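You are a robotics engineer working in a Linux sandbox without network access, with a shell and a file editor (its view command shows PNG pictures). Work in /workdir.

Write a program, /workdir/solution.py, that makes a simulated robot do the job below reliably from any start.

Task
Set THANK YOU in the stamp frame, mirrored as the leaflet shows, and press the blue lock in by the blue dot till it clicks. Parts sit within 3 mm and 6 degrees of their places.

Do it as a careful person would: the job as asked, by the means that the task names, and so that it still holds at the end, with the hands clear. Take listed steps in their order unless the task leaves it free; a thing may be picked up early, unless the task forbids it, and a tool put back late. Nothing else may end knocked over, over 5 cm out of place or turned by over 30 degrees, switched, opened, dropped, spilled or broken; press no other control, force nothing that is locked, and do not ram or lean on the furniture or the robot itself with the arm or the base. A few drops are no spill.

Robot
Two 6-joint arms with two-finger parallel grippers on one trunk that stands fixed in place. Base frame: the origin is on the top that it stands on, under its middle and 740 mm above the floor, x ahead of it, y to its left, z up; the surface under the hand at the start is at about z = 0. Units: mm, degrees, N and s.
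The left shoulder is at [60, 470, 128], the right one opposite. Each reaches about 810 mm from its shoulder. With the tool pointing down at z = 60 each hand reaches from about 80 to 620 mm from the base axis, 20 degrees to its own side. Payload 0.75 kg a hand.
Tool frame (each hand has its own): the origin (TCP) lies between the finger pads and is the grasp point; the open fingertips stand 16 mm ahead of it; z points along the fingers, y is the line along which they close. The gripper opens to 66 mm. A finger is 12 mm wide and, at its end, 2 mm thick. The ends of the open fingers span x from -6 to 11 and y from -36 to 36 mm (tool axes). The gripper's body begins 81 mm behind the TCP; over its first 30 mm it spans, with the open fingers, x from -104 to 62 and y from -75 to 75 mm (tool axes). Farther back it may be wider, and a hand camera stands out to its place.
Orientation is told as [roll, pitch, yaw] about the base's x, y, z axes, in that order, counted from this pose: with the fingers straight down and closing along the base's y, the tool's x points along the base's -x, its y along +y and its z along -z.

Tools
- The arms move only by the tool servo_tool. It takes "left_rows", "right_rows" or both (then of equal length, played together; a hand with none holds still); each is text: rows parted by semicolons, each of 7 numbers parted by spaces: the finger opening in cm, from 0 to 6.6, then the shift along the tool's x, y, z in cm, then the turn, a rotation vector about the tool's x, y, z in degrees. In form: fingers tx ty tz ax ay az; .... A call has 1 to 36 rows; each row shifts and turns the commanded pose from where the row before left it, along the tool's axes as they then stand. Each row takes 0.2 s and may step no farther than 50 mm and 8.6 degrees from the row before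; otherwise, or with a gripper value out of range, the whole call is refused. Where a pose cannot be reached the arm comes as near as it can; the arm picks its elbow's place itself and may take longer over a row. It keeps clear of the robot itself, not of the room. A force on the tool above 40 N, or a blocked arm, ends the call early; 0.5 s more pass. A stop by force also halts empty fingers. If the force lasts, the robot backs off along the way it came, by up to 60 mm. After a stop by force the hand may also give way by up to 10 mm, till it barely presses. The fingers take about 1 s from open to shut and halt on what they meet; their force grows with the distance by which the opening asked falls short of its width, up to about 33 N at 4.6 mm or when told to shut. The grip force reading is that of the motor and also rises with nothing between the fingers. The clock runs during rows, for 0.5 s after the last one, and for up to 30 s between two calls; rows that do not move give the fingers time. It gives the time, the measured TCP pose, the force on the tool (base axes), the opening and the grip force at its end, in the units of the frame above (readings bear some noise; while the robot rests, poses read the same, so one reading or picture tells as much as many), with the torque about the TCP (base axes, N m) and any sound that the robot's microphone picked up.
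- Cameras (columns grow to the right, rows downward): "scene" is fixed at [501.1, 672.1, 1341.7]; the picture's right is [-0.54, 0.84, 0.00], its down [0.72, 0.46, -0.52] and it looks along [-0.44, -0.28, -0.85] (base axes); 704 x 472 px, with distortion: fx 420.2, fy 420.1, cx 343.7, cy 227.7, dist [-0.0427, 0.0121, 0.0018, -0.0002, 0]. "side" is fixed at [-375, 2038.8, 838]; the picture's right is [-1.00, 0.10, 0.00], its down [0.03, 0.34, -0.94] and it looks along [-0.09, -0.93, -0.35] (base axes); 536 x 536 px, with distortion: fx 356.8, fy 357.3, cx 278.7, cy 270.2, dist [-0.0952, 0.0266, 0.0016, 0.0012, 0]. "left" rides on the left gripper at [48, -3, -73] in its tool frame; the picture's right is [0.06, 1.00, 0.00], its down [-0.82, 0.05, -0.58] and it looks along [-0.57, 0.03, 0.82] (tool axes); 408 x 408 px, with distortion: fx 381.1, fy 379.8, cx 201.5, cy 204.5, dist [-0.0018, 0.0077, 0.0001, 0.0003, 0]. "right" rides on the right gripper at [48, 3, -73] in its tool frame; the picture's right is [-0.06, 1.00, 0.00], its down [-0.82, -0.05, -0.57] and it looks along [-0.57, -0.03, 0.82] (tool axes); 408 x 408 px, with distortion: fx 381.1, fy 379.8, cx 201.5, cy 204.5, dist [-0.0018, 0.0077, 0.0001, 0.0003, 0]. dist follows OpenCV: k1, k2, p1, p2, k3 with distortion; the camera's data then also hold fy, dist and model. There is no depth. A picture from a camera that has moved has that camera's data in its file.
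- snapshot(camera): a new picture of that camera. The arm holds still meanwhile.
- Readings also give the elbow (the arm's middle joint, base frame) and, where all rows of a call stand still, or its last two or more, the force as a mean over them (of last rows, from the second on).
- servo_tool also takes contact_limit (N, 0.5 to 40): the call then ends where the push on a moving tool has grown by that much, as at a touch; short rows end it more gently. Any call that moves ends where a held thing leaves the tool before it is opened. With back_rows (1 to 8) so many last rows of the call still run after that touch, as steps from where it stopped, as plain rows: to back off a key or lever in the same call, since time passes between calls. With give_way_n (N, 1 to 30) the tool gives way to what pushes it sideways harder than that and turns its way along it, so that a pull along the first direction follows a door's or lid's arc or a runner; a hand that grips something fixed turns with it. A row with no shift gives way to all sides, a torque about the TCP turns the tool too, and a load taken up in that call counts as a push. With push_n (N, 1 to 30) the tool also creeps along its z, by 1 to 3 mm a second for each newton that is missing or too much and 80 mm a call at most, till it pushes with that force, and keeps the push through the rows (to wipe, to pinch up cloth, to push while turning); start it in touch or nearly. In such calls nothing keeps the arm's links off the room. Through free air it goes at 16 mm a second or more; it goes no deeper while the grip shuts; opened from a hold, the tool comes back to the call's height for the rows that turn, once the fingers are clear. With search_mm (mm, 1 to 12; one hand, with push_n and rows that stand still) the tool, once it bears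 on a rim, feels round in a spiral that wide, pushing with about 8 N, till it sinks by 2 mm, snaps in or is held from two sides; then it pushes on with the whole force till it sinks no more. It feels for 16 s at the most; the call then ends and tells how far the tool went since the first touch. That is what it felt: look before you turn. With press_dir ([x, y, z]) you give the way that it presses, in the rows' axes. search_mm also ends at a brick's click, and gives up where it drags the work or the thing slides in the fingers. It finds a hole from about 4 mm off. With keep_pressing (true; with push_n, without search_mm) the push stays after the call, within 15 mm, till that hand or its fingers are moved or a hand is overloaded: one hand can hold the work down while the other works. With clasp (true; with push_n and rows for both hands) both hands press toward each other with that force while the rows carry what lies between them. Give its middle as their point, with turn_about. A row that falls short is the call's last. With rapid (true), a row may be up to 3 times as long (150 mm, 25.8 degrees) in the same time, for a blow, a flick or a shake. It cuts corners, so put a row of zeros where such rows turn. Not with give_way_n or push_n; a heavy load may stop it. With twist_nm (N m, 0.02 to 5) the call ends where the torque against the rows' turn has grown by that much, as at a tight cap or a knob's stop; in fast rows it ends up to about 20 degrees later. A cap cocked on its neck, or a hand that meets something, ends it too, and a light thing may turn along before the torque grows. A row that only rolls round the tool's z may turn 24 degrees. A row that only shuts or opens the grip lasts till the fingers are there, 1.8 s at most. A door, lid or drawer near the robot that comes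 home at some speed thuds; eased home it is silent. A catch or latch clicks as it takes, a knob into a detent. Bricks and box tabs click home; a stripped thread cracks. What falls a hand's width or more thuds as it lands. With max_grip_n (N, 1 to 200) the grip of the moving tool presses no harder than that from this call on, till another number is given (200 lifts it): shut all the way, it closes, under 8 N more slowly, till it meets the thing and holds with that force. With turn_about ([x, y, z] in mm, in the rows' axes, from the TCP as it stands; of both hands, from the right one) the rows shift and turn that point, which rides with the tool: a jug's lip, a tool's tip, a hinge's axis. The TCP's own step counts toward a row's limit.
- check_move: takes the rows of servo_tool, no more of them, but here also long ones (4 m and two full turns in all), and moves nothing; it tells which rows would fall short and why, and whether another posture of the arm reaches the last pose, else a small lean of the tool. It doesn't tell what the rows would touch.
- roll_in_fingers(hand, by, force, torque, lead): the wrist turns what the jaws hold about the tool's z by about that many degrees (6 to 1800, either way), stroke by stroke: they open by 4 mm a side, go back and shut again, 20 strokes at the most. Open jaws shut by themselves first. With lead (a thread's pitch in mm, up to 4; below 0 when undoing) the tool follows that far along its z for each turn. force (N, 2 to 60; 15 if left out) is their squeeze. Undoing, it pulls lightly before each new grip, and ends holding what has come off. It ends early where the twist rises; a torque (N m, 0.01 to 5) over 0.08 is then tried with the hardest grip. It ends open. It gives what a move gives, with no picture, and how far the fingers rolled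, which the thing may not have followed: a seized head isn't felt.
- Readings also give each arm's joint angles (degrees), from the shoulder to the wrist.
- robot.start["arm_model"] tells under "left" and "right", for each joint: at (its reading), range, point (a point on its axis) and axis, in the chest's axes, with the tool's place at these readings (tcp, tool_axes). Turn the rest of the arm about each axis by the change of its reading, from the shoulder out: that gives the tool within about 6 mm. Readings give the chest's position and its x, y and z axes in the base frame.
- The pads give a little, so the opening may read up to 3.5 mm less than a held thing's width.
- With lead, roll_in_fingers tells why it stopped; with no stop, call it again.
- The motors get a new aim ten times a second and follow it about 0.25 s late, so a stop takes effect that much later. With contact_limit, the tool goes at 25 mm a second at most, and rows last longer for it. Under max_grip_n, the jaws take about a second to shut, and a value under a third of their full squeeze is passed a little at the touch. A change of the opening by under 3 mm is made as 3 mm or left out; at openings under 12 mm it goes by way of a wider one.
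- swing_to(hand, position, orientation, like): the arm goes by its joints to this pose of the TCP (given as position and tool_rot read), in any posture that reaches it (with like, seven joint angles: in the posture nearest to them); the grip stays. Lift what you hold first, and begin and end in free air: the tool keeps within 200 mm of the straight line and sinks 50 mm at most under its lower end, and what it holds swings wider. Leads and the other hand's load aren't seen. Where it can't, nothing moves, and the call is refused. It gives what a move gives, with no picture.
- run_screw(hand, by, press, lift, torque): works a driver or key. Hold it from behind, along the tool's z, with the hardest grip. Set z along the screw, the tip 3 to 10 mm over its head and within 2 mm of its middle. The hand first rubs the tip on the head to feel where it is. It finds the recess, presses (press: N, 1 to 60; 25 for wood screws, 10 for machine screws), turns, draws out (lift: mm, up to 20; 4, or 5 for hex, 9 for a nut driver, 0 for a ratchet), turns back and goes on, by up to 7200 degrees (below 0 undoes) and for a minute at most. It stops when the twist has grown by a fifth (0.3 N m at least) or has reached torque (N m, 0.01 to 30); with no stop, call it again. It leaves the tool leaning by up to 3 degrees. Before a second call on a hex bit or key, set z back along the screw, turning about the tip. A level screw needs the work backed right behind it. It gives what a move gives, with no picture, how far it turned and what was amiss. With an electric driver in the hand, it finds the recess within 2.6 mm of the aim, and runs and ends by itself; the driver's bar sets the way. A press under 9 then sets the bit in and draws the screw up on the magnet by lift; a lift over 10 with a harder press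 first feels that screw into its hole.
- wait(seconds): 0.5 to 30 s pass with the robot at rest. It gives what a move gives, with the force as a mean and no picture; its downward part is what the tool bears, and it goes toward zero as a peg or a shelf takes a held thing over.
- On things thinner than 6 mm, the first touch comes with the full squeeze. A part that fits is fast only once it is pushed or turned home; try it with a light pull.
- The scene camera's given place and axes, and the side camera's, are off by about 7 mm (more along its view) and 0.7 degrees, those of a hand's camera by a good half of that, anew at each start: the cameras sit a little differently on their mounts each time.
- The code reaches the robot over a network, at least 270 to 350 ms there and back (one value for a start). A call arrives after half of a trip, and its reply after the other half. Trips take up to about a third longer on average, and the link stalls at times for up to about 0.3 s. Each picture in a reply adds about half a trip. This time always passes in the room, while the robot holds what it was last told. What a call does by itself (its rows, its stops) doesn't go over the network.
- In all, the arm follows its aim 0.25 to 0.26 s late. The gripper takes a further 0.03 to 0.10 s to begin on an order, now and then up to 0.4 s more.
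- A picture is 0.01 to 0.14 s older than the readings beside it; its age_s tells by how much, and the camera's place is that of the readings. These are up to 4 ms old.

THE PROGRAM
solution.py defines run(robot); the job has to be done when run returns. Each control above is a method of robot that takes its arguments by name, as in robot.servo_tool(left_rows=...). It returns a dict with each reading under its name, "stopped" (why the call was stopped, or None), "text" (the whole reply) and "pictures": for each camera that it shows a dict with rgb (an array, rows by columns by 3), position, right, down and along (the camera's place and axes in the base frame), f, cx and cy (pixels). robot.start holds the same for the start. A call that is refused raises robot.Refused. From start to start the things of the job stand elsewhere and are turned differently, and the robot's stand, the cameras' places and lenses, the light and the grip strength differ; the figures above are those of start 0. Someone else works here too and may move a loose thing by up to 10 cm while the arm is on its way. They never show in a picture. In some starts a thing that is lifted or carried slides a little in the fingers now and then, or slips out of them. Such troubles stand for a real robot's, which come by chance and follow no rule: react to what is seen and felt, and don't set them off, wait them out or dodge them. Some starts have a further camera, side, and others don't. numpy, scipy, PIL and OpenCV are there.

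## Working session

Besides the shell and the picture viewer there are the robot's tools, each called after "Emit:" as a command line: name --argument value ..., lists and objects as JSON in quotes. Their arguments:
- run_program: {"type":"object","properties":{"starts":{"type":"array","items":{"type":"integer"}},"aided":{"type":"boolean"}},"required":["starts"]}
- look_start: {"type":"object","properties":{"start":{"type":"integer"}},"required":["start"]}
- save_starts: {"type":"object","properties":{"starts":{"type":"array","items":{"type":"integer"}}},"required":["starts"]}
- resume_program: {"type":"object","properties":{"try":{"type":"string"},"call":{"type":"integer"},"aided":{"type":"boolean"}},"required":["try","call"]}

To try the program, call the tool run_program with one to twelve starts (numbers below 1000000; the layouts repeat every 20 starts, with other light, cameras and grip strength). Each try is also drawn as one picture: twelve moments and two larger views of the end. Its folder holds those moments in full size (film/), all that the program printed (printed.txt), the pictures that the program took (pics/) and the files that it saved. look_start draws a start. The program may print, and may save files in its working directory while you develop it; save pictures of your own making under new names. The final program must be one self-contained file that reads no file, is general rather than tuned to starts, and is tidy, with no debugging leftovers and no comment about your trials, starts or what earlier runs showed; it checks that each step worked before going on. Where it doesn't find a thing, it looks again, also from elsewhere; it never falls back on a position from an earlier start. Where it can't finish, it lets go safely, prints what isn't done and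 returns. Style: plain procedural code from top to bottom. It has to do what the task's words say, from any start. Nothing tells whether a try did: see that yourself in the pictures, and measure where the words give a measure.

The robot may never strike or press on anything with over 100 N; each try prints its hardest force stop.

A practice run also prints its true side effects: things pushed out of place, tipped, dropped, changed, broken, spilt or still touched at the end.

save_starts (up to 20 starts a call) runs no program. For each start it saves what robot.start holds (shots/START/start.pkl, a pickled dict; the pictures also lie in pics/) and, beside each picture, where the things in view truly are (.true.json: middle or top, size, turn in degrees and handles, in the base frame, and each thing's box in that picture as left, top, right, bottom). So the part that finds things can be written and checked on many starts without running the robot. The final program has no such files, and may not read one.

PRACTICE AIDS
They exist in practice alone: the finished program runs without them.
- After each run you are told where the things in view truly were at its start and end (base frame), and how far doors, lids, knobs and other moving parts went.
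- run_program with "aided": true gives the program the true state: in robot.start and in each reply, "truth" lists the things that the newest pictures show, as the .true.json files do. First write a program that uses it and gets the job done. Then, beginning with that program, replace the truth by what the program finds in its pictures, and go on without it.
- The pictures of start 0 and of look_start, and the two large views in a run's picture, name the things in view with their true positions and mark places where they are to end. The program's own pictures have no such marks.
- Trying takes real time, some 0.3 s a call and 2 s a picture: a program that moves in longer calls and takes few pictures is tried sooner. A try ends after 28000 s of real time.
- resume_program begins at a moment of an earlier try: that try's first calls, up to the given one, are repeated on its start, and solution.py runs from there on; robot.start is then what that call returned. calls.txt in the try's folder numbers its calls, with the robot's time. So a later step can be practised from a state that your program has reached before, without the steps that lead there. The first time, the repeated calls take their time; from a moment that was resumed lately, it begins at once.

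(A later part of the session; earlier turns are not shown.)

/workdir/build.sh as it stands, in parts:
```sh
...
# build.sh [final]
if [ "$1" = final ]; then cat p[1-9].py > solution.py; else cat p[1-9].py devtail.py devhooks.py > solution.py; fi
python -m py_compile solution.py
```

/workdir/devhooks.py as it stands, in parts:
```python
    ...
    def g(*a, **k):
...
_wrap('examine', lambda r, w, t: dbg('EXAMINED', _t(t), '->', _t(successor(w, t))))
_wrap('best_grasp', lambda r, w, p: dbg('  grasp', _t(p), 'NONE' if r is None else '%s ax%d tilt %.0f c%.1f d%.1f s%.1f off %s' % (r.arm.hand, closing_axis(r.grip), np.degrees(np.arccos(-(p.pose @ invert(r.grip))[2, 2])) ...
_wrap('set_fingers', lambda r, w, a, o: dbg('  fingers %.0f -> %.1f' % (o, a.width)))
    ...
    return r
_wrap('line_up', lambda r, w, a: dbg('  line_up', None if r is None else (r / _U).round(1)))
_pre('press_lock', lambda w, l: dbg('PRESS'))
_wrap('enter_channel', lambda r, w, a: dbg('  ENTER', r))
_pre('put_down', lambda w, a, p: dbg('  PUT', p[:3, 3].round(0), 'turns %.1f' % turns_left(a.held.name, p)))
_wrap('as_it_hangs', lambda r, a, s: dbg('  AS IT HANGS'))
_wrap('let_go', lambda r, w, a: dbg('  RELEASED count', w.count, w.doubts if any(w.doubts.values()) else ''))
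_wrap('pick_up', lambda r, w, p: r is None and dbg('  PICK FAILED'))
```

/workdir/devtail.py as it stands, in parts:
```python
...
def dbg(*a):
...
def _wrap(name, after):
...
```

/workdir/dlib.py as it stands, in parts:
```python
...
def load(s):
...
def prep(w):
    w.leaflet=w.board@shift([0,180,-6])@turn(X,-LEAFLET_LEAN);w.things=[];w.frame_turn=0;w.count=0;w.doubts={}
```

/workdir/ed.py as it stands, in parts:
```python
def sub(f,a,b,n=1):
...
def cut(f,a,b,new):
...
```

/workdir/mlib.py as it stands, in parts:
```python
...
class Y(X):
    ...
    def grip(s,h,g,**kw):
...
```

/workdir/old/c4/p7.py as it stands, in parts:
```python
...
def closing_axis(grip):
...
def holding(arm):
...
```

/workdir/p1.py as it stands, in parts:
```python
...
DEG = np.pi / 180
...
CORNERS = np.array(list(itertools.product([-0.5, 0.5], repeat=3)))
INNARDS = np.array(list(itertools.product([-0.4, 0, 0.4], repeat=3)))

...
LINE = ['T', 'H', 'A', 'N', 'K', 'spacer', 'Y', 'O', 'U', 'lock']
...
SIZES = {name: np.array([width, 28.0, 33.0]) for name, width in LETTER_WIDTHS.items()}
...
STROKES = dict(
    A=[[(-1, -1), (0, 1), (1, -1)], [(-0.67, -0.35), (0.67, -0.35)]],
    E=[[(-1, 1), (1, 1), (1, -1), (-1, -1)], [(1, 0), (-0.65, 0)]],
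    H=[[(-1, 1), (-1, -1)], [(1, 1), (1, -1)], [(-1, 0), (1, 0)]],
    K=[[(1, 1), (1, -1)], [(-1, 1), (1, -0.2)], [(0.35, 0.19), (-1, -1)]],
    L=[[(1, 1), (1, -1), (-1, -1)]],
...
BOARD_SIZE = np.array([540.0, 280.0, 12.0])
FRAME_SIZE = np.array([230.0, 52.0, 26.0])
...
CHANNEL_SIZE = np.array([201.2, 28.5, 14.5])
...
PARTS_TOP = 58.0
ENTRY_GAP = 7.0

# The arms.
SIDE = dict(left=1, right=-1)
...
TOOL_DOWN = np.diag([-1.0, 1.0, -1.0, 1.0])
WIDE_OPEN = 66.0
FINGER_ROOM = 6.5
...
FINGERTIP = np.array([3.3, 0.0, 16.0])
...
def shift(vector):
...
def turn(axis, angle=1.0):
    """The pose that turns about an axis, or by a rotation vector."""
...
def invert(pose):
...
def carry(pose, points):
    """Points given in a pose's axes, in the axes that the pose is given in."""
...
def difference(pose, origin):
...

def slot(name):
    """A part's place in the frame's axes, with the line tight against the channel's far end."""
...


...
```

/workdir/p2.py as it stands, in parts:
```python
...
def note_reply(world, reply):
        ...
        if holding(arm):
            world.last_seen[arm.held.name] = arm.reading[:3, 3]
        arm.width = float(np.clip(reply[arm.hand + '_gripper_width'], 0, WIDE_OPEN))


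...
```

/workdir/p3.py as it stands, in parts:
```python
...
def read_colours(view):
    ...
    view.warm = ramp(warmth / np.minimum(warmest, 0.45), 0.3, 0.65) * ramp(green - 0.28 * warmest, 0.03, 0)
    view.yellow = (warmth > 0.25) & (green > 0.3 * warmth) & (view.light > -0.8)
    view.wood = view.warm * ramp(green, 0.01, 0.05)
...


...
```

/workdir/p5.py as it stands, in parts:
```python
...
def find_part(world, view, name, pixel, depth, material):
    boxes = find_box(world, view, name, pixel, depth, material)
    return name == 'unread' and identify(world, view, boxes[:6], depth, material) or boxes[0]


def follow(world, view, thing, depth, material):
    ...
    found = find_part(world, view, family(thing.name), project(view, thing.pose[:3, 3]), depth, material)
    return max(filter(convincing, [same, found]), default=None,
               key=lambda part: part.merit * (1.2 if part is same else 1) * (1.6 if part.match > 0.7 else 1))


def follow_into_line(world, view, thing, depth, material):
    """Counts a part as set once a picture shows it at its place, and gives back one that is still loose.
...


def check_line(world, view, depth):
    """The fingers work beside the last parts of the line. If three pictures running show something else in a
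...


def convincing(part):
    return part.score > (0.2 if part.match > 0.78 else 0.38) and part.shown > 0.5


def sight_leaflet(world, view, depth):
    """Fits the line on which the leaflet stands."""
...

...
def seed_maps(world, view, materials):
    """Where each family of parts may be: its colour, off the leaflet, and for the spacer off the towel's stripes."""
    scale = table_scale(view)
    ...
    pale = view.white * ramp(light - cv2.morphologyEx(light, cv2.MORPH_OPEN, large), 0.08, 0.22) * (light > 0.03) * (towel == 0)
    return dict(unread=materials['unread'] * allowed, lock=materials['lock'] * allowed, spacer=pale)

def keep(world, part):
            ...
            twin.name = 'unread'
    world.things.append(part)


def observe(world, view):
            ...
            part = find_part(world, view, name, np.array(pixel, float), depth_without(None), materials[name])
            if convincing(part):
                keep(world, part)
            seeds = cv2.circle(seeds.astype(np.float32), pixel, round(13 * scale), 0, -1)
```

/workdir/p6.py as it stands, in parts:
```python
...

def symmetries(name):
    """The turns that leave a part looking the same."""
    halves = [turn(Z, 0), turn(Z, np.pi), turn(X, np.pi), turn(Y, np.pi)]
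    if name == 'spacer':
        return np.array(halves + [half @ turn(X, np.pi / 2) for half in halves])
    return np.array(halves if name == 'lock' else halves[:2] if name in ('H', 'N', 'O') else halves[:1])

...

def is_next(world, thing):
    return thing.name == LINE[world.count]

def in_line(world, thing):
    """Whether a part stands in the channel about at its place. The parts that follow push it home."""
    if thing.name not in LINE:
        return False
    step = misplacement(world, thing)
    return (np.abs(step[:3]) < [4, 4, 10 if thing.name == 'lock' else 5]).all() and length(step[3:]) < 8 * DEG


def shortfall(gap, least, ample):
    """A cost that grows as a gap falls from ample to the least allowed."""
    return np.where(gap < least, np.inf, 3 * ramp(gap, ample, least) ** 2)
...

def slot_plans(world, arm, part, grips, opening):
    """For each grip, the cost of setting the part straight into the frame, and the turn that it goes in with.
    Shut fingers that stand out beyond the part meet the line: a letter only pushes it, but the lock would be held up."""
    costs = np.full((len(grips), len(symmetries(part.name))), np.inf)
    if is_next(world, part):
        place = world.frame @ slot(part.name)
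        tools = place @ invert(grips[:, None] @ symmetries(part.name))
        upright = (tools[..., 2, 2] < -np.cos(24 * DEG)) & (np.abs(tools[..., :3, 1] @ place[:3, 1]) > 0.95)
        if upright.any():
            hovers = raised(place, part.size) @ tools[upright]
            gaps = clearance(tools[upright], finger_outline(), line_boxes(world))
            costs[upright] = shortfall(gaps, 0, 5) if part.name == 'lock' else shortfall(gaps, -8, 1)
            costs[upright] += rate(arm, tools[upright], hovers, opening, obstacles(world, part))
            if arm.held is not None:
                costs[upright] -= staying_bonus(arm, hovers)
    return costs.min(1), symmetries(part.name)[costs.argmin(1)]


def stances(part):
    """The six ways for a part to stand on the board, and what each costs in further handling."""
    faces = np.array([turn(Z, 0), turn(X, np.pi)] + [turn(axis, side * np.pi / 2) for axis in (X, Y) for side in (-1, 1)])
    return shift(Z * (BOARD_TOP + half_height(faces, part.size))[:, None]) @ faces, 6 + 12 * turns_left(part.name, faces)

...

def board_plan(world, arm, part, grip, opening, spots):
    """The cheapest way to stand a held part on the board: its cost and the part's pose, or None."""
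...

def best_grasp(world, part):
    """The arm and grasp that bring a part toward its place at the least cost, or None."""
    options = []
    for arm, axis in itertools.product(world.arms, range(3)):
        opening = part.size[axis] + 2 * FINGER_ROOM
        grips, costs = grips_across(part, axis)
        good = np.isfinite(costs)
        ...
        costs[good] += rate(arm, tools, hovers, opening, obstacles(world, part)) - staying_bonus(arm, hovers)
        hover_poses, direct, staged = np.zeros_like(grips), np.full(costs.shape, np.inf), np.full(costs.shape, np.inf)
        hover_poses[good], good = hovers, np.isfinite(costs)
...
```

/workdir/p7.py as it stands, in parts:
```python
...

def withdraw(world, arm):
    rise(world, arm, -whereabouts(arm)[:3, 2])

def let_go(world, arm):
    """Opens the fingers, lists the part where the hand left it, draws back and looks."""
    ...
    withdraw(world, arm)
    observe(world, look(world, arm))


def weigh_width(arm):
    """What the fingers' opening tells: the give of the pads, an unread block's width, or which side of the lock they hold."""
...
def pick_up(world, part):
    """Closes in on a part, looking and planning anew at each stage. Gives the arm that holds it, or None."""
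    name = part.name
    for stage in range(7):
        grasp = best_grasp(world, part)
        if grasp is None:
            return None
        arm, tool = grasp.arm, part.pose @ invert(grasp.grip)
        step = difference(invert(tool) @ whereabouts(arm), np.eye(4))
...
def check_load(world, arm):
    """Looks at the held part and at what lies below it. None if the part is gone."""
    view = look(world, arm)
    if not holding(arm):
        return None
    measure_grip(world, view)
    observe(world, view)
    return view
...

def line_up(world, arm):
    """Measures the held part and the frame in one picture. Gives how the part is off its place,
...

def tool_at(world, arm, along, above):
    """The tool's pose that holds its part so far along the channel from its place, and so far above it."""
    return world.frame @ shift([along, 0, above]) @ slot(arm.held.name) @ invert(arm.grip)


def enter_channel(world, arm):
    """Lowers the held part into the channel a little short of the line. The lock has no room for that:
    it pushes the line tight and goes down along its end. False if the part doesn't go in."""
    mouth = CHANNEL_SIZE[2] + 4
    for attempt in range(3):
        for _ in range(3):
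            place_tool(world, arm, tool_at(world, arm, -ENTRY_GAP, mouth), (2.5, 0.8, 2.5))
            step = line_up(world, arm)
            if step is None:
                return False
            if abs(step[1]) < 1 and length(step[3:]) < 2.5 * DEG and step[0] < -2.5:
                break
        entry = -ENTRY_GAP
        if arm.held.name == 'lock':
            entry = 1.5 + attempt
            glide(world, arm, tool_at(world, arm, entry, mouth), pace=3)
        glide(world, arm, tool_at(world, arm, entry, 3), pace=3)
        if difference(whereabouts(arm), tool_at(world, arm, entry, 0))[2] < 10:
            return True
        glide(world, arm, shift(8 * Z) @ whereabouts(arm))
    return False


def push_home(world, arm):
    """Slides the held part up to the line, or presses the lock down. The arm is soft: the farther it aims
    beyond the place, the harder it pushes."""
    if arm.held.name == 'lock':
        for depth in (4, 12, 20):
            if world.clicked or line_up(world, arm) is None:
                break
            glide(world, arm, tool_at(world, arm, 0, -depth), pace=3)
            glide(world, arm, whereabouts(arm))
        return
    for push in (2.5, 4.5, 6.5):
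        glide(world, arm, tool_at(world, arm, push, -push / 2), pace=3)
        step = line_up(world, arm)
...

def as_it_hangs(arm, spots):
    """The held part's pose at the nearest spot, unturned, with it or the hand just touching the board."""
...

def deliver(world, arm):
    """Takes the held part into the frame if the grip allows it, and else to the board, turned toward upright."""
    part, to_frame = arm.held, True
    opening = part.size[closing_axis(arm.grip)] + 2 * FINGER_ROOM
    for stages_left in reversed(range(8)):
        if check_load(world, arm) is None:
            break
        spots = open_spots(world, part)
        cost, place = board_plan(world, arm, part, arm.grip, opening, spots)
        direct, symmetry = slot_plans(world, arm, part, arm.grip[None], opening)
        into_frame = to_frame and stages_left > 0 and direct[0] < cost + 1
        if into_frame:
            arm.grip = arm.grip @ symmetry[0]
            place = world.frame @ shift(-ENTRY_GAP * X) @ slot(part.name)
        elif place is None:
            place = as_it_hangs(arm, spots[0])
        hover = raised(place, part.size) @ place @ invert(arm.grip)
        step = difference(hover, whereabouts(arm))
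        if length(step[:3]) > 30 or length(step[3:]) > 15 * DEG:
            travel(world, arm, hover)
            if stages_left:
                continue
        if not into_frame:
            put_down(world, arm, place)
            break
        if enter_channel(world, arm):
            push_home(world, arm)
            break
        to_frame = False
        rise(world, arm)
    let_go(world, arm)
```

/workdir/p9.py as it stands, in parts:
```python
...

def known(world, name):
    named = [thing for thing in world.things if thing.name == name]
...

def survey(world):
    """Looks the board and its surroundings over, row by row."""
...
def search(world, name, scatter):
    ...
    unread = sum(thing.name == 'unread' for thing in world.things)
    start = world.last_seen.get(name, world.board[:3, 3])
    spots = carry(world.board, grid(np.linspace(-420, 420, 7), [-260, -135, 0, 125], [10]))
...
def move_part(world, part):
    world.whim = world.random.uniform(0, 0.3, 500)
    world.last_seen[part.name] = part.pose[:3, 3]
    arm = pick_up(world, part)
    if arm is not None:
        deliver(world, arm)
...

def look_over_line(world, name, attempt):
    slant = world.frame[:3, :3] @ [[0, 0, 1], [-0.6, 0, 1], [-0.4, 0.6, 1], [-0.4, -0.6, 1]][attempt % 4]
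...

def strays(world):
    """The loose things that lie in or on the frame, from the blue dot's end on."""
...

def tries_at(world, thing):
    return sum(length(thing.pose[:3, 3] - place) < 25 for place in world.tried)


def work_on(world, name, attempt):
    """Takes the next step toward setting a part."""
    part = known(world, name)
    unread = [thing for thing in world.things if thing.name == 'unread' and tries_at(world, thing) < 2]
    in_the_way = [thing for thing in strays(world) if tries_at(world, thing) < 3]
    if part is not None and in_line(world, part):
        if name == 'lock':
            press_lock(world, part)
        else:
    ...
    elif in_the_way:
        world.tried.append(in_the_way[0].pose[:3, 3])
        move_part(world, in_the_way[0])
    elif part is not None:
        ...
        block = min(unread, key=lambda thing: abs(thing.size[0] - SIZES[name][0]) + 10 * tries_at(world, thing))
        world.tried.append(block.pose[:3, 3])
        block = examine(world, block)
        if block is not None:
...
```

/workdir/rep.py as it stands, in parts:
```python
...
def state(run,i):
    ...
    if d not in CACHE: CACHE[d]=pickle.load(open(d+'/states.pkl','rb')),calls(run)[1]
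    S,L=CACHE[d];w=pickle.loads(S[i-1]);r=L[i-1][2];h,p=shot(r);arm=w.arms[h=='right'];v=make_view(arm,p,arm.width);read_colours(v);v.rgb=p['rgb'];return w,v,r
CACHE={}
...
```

```bash
cd /workdir; mkdir -p old; for f in p[1-9].py; do cp $f old/${f%.py}_c5.py; done; cat ed.py; cat > e1.py <<'E'
from ed import *
sub('p1.py',"ENTRY_GAP = 7.0\n","ENTRY_GAP = 7.0\nENTRY_HEIGHT = CHANNEL_SIZE[2] + 4\n")
sub('p1.py',"INNARDS = np.array(list(itertools.product([-0.4, 0, 0.4], repeat=3)))","INNARDS = np.array(list(itertools.product([-0.4, -0.2, 0, 0.2, 0.4], repeat=3)))")
sub('p3.py',"    view.yellow =","    view.vivid = ramp(warmth, 0.2, 0.32)\n    view.yellow =")

# detection
sub('p5.py','''    return max(filter(convincing, [same, found]), default=None,
''','''    if thing.name == 'lock':
        alike = found.pose @ symmetries('spacer')
        found.pose = alike[length(difference(alike, thing.pose)[:, 3:]).argmin()]
    return max([part for part in (same, found) if convincing(world, part)], default=None,
''')
cut('p5.py','def follow_into_line','def check_line','''def plain_top_shows(world, view, name):
    """Whether the picture has the colour of the spacer or the lock where its top would be in the line."""
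    colour = view.blue if name == 'lock' else view.white * ramp(view.light, -0.8, -0.5)
    top = carry(world.frame @ slot(name), grid([-0.3, -0.15, 0], [-0.3, 0, 0.3], [0.5]) * SIZES[name])
    return sample(colour, project(view, top)[None]).mean() > 0.6


def follow_into_line(world, view, thing, depth, material):
    """Counts a part as set once a picture shows it at its place, and gives back one that is still loose.
    It shows few edges there, so it gets three looks."""
    if thing.name in STROKES:
        near = [SimpleNamespace(**{**vars(thing), 'pose': squared_up(thing.pose) @ shift(X * along), 'resting': True})
                for along in (0, -3, 3)]
        same = refit(view, near, depth, material)[0]
        shows = letter_match(view, same, depth) > 0.72 - 0.1 * thing.doubts
    else:
        same, shows = thing, plain_top_shows(world, view, thing.name)
    if not shows:
        thing.doubts += 1
        return thing if thing.doubts < 3 else None
    if is_next(world, same) and in_line(world, same) and same.name != 'lock':
        world.count += 1
        return None
    return same


''')
cut('p5.py','def convincing','def sight_leaflet','''def intrudes(part, boxes):
    points = carry(part.pose, INNARDS * part.size)
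    return any(box_distance(points, *box).min() < -2 for box in boxes)


def convincing(world, part):
    """Whether a fit is good, near the board, and not in the place of something solid."""
    return (part.score > (0.2 if part.match > 0.78 else 0.38) and part.shown > 0.5
            and box_distance(part.pose[:3, 3], world.board, BOARD_SIZE) < 170
            and not intrudes(part, frame_boxes(world) + line_boxes(world)))


''')
sub('p5.py','''    """Where each family of parts may be: its colour, off the leaflet, and for the spacer off the towel's stripes."""''',
'''    """Where each family of parts may be: its colour, but not on the leaflet, the towel's stripes or the dark frame."""''')
sub('p5.py','''    return dict(unread=materials['unread'] * allowed, lock=materials['lock'] * allowed, spacer=pale)''',
'''    lit = np.where(cover(view, [carry(world.frame, CORNERS * FRAME_SIZE)], 3), ramp(view.light, -0.6, -0.35), 1)
    letters = materials['unread'] * lit * np.maximum(view.vivid, view.glare)
    return dict(unread=letters * allowed, lock=materials['lock'] * allowed, spacer=pale)''')
sub('p5.py','''            if convincing(part):
''','''            if convincing(world, part) and not intrudes(part, part_boxes(world) + load):
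''')

# planner
sub('p6.py','''    """The turns that leave a part looking the same."""''','''    """The turns that leave a part fit for its place. The lock looks the same upside down, but doesn't catch that way."""''')
sub('p6.py',"halves if name == 'lock' else halves[:2] if name in ('H', 'N', 'O') else halves[:1]","halves[:2] if name in ('H', 'N', 'O', 'lock') else halves[:1]")
cut('p6.py','def slot_plans','def stances','''def slot_plans(world, arm, part, grips, opening):
    """For each grip, the cost of setting the part straight into the frame, and the turn that it goes in with.
    The shut fingers should not meet the line before the part does, and the camera should see the part's side."""
    costs = np.full((len(grips), len(symmetries(part.name))), np.inf)
    if is_next(world, part):
        place = world.frame @ slot(part.name)
        tools = place @ invert(grips[:, None] @ symmetries(part.name))
        upright = (tools[..., 2, 2] < -np.cos(24 * DEG)) & (np.abs(tools[..., :3, 1] @ place[:3, 1]) > 0.95)
        if upright.any():
            tools = tools[upright]
            hovers = raised(place, part.size) @ tools
            gaps = clearance(shift(2 * Z) @ tools, finger_outline(), line_boxes(world))
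            eyes = (invert(place) @ tools @ camera_mount(arm))[:, :3, 3]
            costs[upright] = (rate(arm, tools, hovers, opening, obstacles(world, part))
                              + shortfall(gaps, -1 if part.name == 'lock' else -4, 3)
                              + 2 * ramp(np.abs(eyes[:, 0]) - part.size[0] / 2, 28, 8))
            if arm.held is not None:
                costs[upright] -= staying_bonus(arm, hovers)
    return costs.min(1), symmetries(part.name)[costs.argmin(1)]


''')
sub('p6.py','''def board_plan(''','''def onward_costs(world, part, places):
    """What it would cost to take a part up again from places of one stance: from above if it is upright, and
    else slanting in on its printing face, with the camera below or above the fingers."""
    alike = symmetries(part.name)
    places = places @ alike[(places[0] @ alike)[:, 2, 2].argmax()]
    rise = places[0, 2, 2]
    sides = places[:, :3, 2 if abs(rise) < 0.5 else 0]
    spots = shift(places[:, :3, 3] + 2 * Z) @ turn(Z, np.arctan2(sides[:, 1], sides[:, 0]))
    costs = []
    for slant, roll in [(54, np.pi), (36, 0)]:
        tools = spots @ turn(Y, slant * DEG * (rise < 0.5)) @ turn(Z, roll) @ TOOL_DOWN @ shift(-FINGERTIP)
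        costs.append(rate(world.arms[0], tools, tools @ shift(-60 * Z), 28 + 2 * FINGER_ROOM, obstacles(world, part)))
    return np.minimum(np.min(costs, 0), 10)


def board_plan(''')
sub('p6.py','''        if arm.held is not None:
            costs -= staying_bonus(arm, hovers)
        if costs.min() < least:''','''        if np.isfinite(costs).any():
            costs[np.isfinite(costs)] += 0.7 * onward_costs(world, part, places[np.isfinite(costs)])
        if arm.held is not None:
            costs -= staying_bonus(arm, hovers)
        if costs.min() < least:''')
sub('p6.py','''def best_grasp(world, part):
    """The arm and grasp that bring a part toward its place at the least cost, or None."""''','''def best_grasp(world, part, room):
    """The arm and grasp that bring a part toward its place at the least cost, or None. The open fingers have
    so much room on each side of it, and when shut they must not pinch a neighbour too."""''')
sub('p6.py',"        opening = part.size[axis] + 2 * FINGER_ROOM\n        grips, costs","        opening = part.size[axis] + 2 * room\n        grips, costs")
sub('p6.py','''        hover_poses, direct,''','''        costs[good] += shortfall(clearance(tools, finger_outline(), part_boxes(world, part)), 2, 6)
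        hover_poses, direct,''')

# handling
cut('p7.py','def let_go','def weigh_width','''def let_go(world, arm, place=None):
    """Opens the fingers, lists the part at its place or where the hand left it, draws back and looks."""
    part, width = arm.held, arm.held.size[closing_axis(arm.grip)]
    part.pose, part.shown, part.doubts = whereabouts(arm) @ arm.grip if place is None else place, 0.5, 0
    if holding(arm):
        keep(world, part)
    arm.held = None
    set_fingers(world, arm, width + 2 * FINGER_ROOM)
    withdraw(world, arm)
    observe(world, look(world, arm))


''')
sub('p7.py','''    """Closes in on a part, looking and planning anew at each stage. Gives the arm that holds it, or None."""
    name = part.name
    for stage in range(7):
        grasp = best_grasp(world, part)
        if grasp is None:
            return None
''','''    """Closes in on a part, looking at each stage, and plans anew after the first look or if it has moved.
    Gives the arm that holds it, or None."""
    name, planned_for = part.name, part.pose
    for stage in range(7):
        moved = difference(part.pose, planned_for)
        if stage < 2 or length(moved[:3]) > 4 or length(moved[3:]) > 8 * DEG:
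            grasp, planned_for = best_grasp(world, part, FINGER_ROOM) or best_grasp(world, part, FINGER_ROOM / 2), part.pose
        if grasp is None:
            look_again(world, part.pose[:3, 3])
            return None
''')
sub('p7.py','''def withdraw(world, arm):''','''def look_again(world, spot):
    """Looks closely at a spot, from a new direction each time."""
    view = look_at(world, world.arms, spot, 170, direction=np.r_[world.random.uniform(-0.5, 0.5, 2), 1])
    if view is not None:
        observe(world, view)


def withdraw(world, arm):''')
cut('p7.py','def line_up','def as_it_hangs','''def tool_at(world, arm, along, above):
    """The tool's pose that holds its part so far along the channel from its place, and so far above it."""
    return world.frame @ shift([along, 0, above]) @ slot(arm.held.name) @ invert(arm.grip)


def line_up(world, arm, along):
    """Holds the part just above the channel, and corrects its place until one picture of part and frame
    shows it right. False if the part is gone, has tipped in the fingers, or is no longer the next."""
    for _ in range(3):
        place_tool(world, arm, tool_at(world, arm, along, ENTRY_HEIGHT), (2, 0.8, 2.5))
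        view = check_load(world, arm)
        if view is None or not is_next(world, arm.held):
            return False
        step = difference(invert(world.frame) @ view.tool @ arm.grip, slot(arm.held.name))
        if length(step[3:]) > 12 * DEG:
            return False
        if abs(step[1]) < 1 and length(step[3:]) < 2.5 * DEG and -2 < step[0] - along < 3.5:
            break
    return True


def set_in_channel(world, arm):
    """Lowers the held part into the channel a little short of the line, and slides it up to it. The lock has
    no room for that: it goes up to the line first, and down along its end. False if the part doesn't go in."""
    for attempt in range(3):
        stops = [-ENTRY_GAP, 0.5 + attempt] if arm.held.name == 'lock' else [-ENTRY_GAP]
        if not all(line_up(world, arm, along) for along in stops):
            return False
        glide(world, arm, tool_at(world, arm, stops[-1], 3), pace=3)
        if difference(whereabouts(arm), tool_at(world, arm, 0, 0))[2] < 10:
            if arm.held.name != 'lock':
                glide(world, arm, tool_at(world, arm, 2, 1), pace=3)
            return True
        glide(world, arm, shift(8 * Z) @ whereabouts(arm))
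    return False


def press_lock(world, lock):
    """Presses on the lock with shut fingertips. The arm is soft: the deeper it aims, the harder it presses.
    A lock that doesn't click is upside down, and is listed so."""
    top = world.frame @ slot('lock') @ shift([-2, 0, lock.size[2] / 2])
    tools = top @ turn(Z, np.arange(4) * np.pi / 2) @ TOOL_DOWN @ shift(-FINGERTIP)
    hovers = shift(32 * Z) @ tools
    costs = [rate(arm, tools, hovers, 0, obstacles(world, lock)) - staying_bonus(arm, hovers) for arm in world.arms]
    index, best = np.unravel_index(np.argmin(costs), np.shape(costs))
    arm, tool = world.arms[index], invert(world.frame) @ tools[best]
    arm.opening = WIDE_OPEN
    travel(world, arm, hovers[best])
    observe(world, look(world, arm))
    if not plain_top_shows(world, look(world, arm), 'lock'):
        return
    set_fingers(world, arm, 0)
    for depth in (12, 17):
        if not world.clicked and place_tool(world, arm, shift(10 * Z) @ world.frame @ tool, (1.5, 1.5, 2.5)):
            glide(world, arm, shift(-depth * Z) @ world.frame @ tool, pace=3)
    if not world.clicked:
        lock.pose = world.frame @ slot('lock') @ turn(X, np.pi)
    glide(world, arm, hovers[best])
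    set_fingers(world, arm, WIDE_OPEN)


''')
sub('p7.py','''    observe(world, look(world, arm))
    if not plain_top_shows(world, look(world, arm), 'lock'):
        return
''','''    view = look(world, arm)
    observe(world, view)
    if known(world, 'lock') is not lock or not plain_top_shows(world, view, 'lock'):
        return
''')
cut('p7.py','def deliver',None,'''def deliver(world, arm):
    """Takes the held part into the frame if the grip allows it, and else to the board, turned toward upright."""
    part, to_frame, refused = arm.held, True, False
    opening = part.size[closing_axis(arm.grip)] + 2 * FINGER_ROOM
    for stages_left in reversed(range(8)):
        if check_load(world, arm) is None:
            break
        spots = open_spots(world, part)
        cost, place = board_plan(world, arm, part, arm.grip, opening, spots)
        direct, symmetry = slot_plans(world, arm, part, arm.grip[None], opening)
        to_frame = to_frame and not refused and stages_left > 0 and direct[0] < cost + 2
        if to_frame:
            arm.grip = arm.grip @ symmetry[0]
            place = world.frame @ shift(-ENTRY_GAP * X) @ slot(part.name)
        elif place is None:
            place = as_it_hangs(arm, spots[0])
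        hover = raised(place, part.size) @ place @ invert(arm.grip)
        step = difference(hover, whereabouts(arm))
        if length(step[:3]) > 30 or length(step[3:]) > 15 * DEG:
            travel(world, arm, hover)
            if stages_left:
                continue
        if not to_frame:
            put_down(world, arm, place)
            break
        if set_in_channel(world, arm):
            let_go(world, arm, world.frame @ slot(part.name))
            return
        refused = True
        rise(world, arm)
    let_go(world, arm)
    if refused:
        look_again(world, (world.frame @ slot(part.name))[:3, 3])
''')

# main
cut('p9.py','def known','def survey','''def tries_at(world, thing):
    """How often the robot has gone for something in this place since the line last grew."""
    return sum(count == world.count and length(thing.pose[:3, 3] - place) < 25 for count, place in world.tried)


def known(world, name):
    """The likeliest of the listed things with this name, or None."""
    named = [thing for thing in world.things if thing.name == name and (tries_at(world, thing) < 4 or in_line(world, thing))]
    return max(named, key=lambda thing: thing.score + in_line(world, thing) - 0.2 * tries_at(world, thing), default=None)


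''')
sub('p9.py','''    world.last_seen[part.name] = part.pose[:3, 3]
''','''    world.last_seen[part.name] = part.pose[:3, 3]
    world.tried.append((world.count, part.pose[:3, 3]))
''')
cut('p9.py','def look_over_line','def strays','')
cut('p9.py','def tries_at(world, thing):\n    return sum(length','def work_on','')
sub('p9.py',"            look_over_line(world, name, attempt)","            look_again(world, part.pose[:3, 3])")
sub('p9.py',"        world.tried.append(in_the_way[0].pose[:3, 3])\n","")
sub('p9.py',"        world.tried.append(block.pose[:3, 3])\n","        world.tried.append((world.count, block.pose[:3, 3]))\n")
sub('p9.py',"thing.name == 'unread' and tries_at(world, thing) < 2]","thing.name == 'unread' and tries_at(world, thing) < 4]")
sub('devhooks.py',"_wrap('line_up', lambda r, w, a: dbg('  line_up', None if r is None else (r / _U).round(1)))","_wrap('line_up', lambda r, w, a, l: dbg('  line_up', r, l, (difference(invert(w.frame) @ whereabouts(a) @ a.grip, slot(a.held.name)) / _U).round(1)))")
sub('devhooks.py',"_wrap('enter_channel'","_wrap('set_in_channel'")
sub('devhooks.py',"lambda r, w, p: dbg('  grasp'","lambda r, w, p, m: dbg('  grasp'")
sub('devhooks.py',"_wrap('let_go', lambda r, w, a:","_wrap('let_go', lambda r, w, a, *p:")
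E
python e1.py && ./build.sh && python -c "import solution" && cat t2.py t11.py
```

```text
def sub(f,a,b,n=1):
    s=open(f).read(); assert s.count(a)>=1,(f,a); open(f,'w').write(s.replace(a,b) if n==0 else s.replace(a,b,n))
def cut(f,a,b,new):
    s=open(f).read();i=s.index(a);j=s.index(b,i+1) if b else len(s);open(f,'w').write(s[:i]+new+s[j:])
from dlib import *
ims=[]
for s in map(int,sys.argv[1:]):
    w,S=load(s);prep(w);off=w.frame[:3,3]-[280,30,25];T={};t0=time.process_time();k0=16 if s==35 else 15
    for i,r in S[k0:k0+12]:
        v=mkview(w,r);observe(w,v);T.update(truth(r))
        im=v.rgb[...,::-1].copy()
        for t in w.things: draw(im,v,t,dict(unread=(0,0,255),spacer=(255,0,255)).get(t.name,(0,255,0)))
        p=project(v,carry(w.leaflet,np.array([[-210,0,60],[-210,0,0],[210,0,0],[210,0,60.]])));cv2.polylines(im,[p.astype(np.int32)],False,(0,0,255));cv2.putText(im,f'{s}/{i}',(4,24),0,.9,(0,255,0),2);ims.append(im)
    out=[];used=set()
    for n,t in T.items():
        d=[length(x.pose[:3,3]-off-t['centre']) for x in w.things];k=int(np.argmin(d));x=w.things[k]
        if d[k]>15: out.append(n+':MISSED');continue
        used.add(k)
        if d[k]>3.5 or x.name!=n and (x.name!="unread" or t["tilt"]==0) or n=="spacer": out.append(f"{n}>{x.name}(t{t['tilt']} e{d[k]:.0f} s{x.score:.2f} v{x.shown:.1f})")
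    print(s,'cpu %.0f'%(time.process_time()-t0),len(T),*out,'| FP',*[f'{x.name}{x.pose[:3,3].round(0)}s{x.score:.2f}v{x.shown:.1f}' for k,x in enumerate(w.things) if k not in used],'leaf',w.leaflet[:2,3]-off[:2])
pickle.dump(ims,open('/tmp/ims.pkl','wb'));montage(ims[:24],6,'v/a.png',.7)
from rep import *
S=pickle.load(open(sorted(glob.glob('runs/'+sys.argv[1]+'*'))[-1]+'/states.pkl','rb'));w=pickle.loads(S[int(sys.argv[2])])
for t in w.things: print(t.name,t.pose[:3,3].round(0),'%.2f'%t.score,'lean %.0f'%np.degrees(lean(t.pose)))
p=known(w,sys.argv[3]);print(p.pose.round(2));w.whim=np.zeros(500);spots=open_spots(w,p)
for arm in w.arms:
  for axis in range(3):
    op=p.size[axis]+13;grips,costs=grips_across(p,axis);good=np.isfinite(costs)
    if not good.any(): continue
    tools=p.pose@invert(grips[good]);back=np.maximum((PARTS_TOP+12-carry(tools,FINGERTIP[None])[:,0,2])/-tools[:,2,2],40);hov=tools@shift(-Z*back[:,None])
    costs[good]+=rate(arm,tools,hov,op,obstacles(w,p));good=np.isfinite(costs);st=np.full(costs.shape,np.inf)
    if good.any(): st[good]=stance_costs(p,grips[good],op).min(1)
    for row,k in enumerate((costs+st).argmin(1)):
        if np.isfinite(costs[row,k]+st[row,k]): print(arm.hand,axis,'tilt %.0f'%np.degrees(np.arccos(-(p.pose@invert(grips[row,k]))[2,2])),'%.1f %.1f'%(costs[row,k],st[row,k]),'%.1f'%board_plan(w,arm,p,grips[row,k],op,spots)[0])
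```

```bash
cd /workdir; cat > e2.py <<'E'
from ed import *
sub('p1.py','''def slot(name):''','''def box_turns():
    """The turns that take a box with a square face into itself. The first four suit any box."""
    halves = [turn(Z, 0), turn(Z, np.pi), turn(X, np.pi), turn(Y, np.pi)]
    return np.array(halves + [half @ turn(X, np.pi / 2) for half in halves])


def nearest_turn(pose, turns, other):
    """Of the poses that the turns give, the one most like another."""
    return (pose @ turns)[length(difference(pose @ turns, other)[:, 3:]).argmin()]


def slot(name):''')
sub('p1.py','''    """The turns that take a box with a square face into itself. The first four suit any box."""''','''    """The turns that leave the spacer or the lock looking the same."""''')
sub('p2.py',"world.last_seen[arm.held.name] = arm.reading[:3, 3]","world.last_seen[arm.held.name] = arm.reading @ arm.grip")
sub('p5.py','''    if thing.name == 'lock':
        alike = found.pose @ symmetries('spacer')
        found.pose = alike[length(difference(alike, thing.pose)[:, 3:]).argmin()]
''','')
sub('p5.py','''    boxes = find_box(world, view, name, pixel, depth, material)
''','''    """The part around a pixel. The lock's top can't be seen, so it is taken to be where it last was."""
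    boxes = find_box(world, view, name, pixel, depth, material)
    if name == 'lock' and name in world.last_seen:
        boxes[0].pose = nearest_turn(boxes[0].pose, box_turns(), world.last_seen[name])
''')
sub('p5.py','''        same, shows = thing, plain_top_shows(world, view, thing.name)
''','''        same, shows = thing, plain_top_shows(world, view, thing.name)
        same.pose = nearest_turn(world.frame @ slot(thing.name), box_turns(), thing.pose)
''')
sub('p5.py','''    world.things.append(part)
''','''    world.things.append(part)
    world.last_seen[part.name] = part.pose
''')
cut('p6.py','def symmetries','def is_next','''def symmetries(name):
    """The turns that leave a part fit for its place. The lock doesn't catch when it is upside down."""
    return box_turns()[:8 if name == 'spacer' else 2 if name in ('H', 'N', 'O', 'lock') else 1]


''')
cut('p6.py','def in_line','def shortfall','''def in_line(world, thing):
    """Whether a part looks to be in the channel about at its place. The parts that follow push it home."""
    if thing.name not in LINE:
        return False
    turns = symmetries(thing.name) if thing.name in STROKES else box_turns()
    step = difference(nearest_turn(invert(world.frame) @ thing.pose, turns, np.eye(4)), slot(thing.name))
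    return (np.abs(step[:3]) < [4, 4, 5]).all() and length(step[3:]) < 8 * DEG


''')
sub('p7.py',"        lock.pose = world.frame @ slot('lock') @ turn(X, np.pi)","        lock.pose = world.last_seen['lock'] = lock.pose @ turn(X, np.pi)")
sub('p7.py',"if known(world, 'lock') is not lock or not plain_top_shows(world, view, 'lock'):","if successor(world, lock) is not lock or not plain_top_shows(world, view, 'lock'):")
sub('p9.py',"    world.last_seen[part.name] = part.pose[:3, 3]\n","")
sub('p9.py',"start = world.last_seen.get(name, world.board[:3, 3])","start = world.last_seen.get(name, world.board)[:3, 3]")
sub('p9.py','''    if part is not None and in_line(world, part):
''','''    if part is not None and in_line(world, part) and turns_left(name, part.pose) < 0.5:
''')
sub('dlib.py',"w.count=0;","w.count=0;w.last_seen={};w.tried=[];")
sub('rep.py',"w=pickle.loads(S[i-1]);","w=pickle.loads(S[i-1]);w.last_seen={k:p if p.ndim==2 else shift(p) for k,p in w.last_seen.items()};w.tried=[t for t in w.tried if isinstance(t,tuple)];")
E
python e2.py && ./build.sh && python -c "import solution" && (python t2.py 1 22 24 26 27 & python t2.py 31 34 35 36 37 39; wait)
```

```text
1 cpu 11 13 spacer>spacer(t0 e0 s0.82 v1.0) | FP leaf [530.32  30.29]
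22 cpu 10 13 spacer>spacer(t0 e2 s0.77 v1.0) | FP leaf [529.36  29.51]
24 cpu 9 13 spacer>spacer(t0 e1 s0.55 v1.0) | FP leaf [526.15  31.23]
26 cpu 9 13 spacer>spacer(t0 e1 s0.77 v1.0) | FP leaf [540.42  29.49]
27 cpu 10 13 spacer>spacer(t0 e0 s0.83 v1.0) | FP leaf [538.02  29.59]
31 cpu 11 13 spacer>spacer(t0 e0 s0.59 v1.0) | FP leaf [543.13  30.59]
34 cpu 11 13 spacer>spacer(t0 e2 s0.77 v1.0) | FP leaf [527.42  31.79]
35 cpu 8 13 spacer>spacer(t67 e1 s0.73 v1.0) | FP leaf [530.26  28.96]
36 cpu 10 13 spacer>spacer(t0 e1 s0.80 v1.0) | FP leaf [530.23  28.84]
37 cpu 10 13 spacer>spacer(t0 e1 s0.73 v1.0) | FP leaf [538.01  30.61]
39 cpu 11 13 spacer>spacer(t0 e1 s0.79 v1.0) H>unread(t58 e4 s0.68 v1.0) | FP leaf [530.68  30.04]
```

```bash
cd /workdir; cat > t15.py <<'E'
# t15.py RUN:call ... : what observe() adds or drops
from rep import *
for a in sys.argv[1:]:
    run,i=a.split(':');w,v,r=state(run,int(i));f=lambda w:{'%s%s'%(t.name,(t.pose[:2,3]/25).round().astype(int)):t for t in w.things}
    b=f(w);c=w.count;rerun(w,v);n=f(w)
    print(a,'count',c,w.count,'dropped',[k for k in b if k not in n],'added',['%s %.2f'%(k,n[k].score) for k in n if k not in b])
E
python t15.py 015_start44:100 015_start44:639 015_start44:788 015_start48:84 015_start48:174 015_start43:714; python - <<'E'
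from rep import *
S=pickle.load(open('runs/015_start44/states.pkl','rb'))
for c,n in((690,'O'),(198,'N')):
    w=pickle.loads(S[c]);w.tried=[];w.whim=np.zeros(500);p=known(w,n);t=time.process_time();g=best_grasp(w,p,6.5);print(time.process_time()-t,g.arm.hand,g.cost,g.direct,g.staged)
    g.arm.held=p;c,pl=board_plan(w,g.arm,p,g.grip,g.opening,open_spots(w,p));g.arm.held=None;print(c,pl.round(2))
    p.pose=pl;g=best_grasp(w,p,6.5);print(g.arm.hand,g.cost,g.direct,g.staged,np.degrees(np.arccos(-(p.pose@invert(g.grip))[2,2])))
E
```

```text
015_start44:100 count 1 1 dropped [] added ['unread[12 -1] 0.49']
015_start44:639 count 7 7 dropped [] added []
015_start44:788 count 7 7 dropped [] added []
015_start48:84 count 0 1 dropped ['T[11 -2]'] added []
015_start48:174 count 2 3 dropped ['A[11 -1]'] added []
015_start43:714 count 8 8 dropped [] added []
0.21383396 left -0.10219706251826403 inf 18.21336486384559
18.21336486384559 [[  1.     0.     0.   449.68]
 [  0.     0.     1.   256.46]
 [  0.    -1.     0.    26.  ]
 [  0.     0.     0.     1.  ]]
left 0.4666938957605357 inf 6.439339828220179 44.999999999999986
0.325995809 left 3.8992998411351425 inf 8.834343172072298
8.834343172072298 [[ -0.77  -0.64   0.   308.13]
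 [  0.64  -0.77   0.   268.21]
 [  0.     0.     1.    28.5 ]
 [  0.     0.     0.     1.  ]]
left 0.1711533603094428 0.061224489795918366 6.0 0.0
```

```bash
cd /workdir && ls && wc -l p*.py solution.py
```

```text
__pycache__
brief.sh
build.sh
cal1.pkl
cal13.pkl
cal5.pkl
cal9.pkl
calib2.py
col.py
data
dev.py
devhooks.py
devtail.py
dlib.py
e1.py
e12.py
e2.py
ed.py
fric.py
grid.py
letters.pkl
lib.py
mkdata.py
mlib.py
old
p1.py
p2.py
p3.py
p4.py
p5.py
p6.py
p7.py
p9.py
pics
rep.py
runs
seg.sh
shots
show.py
solution.py
start0
summ.py
t0.py
t1.py
t10.py
t11.py
t12.py
t13.py
t14.py
t15.py
t2.py
t3.py
t4.py
t5.py
t6.py
t7.py
t8.py
t9.py
t_finger.py
t_finger2.py
tr.py
v
view.py
xlib.py
   240 p1.py
   257 p2.py
   246 p3.py
   185 p4.py
   404 p5.py
   187 p6.py
   220 p7.py
   130 p9.py
  1957 solution.py
  3826 total
```

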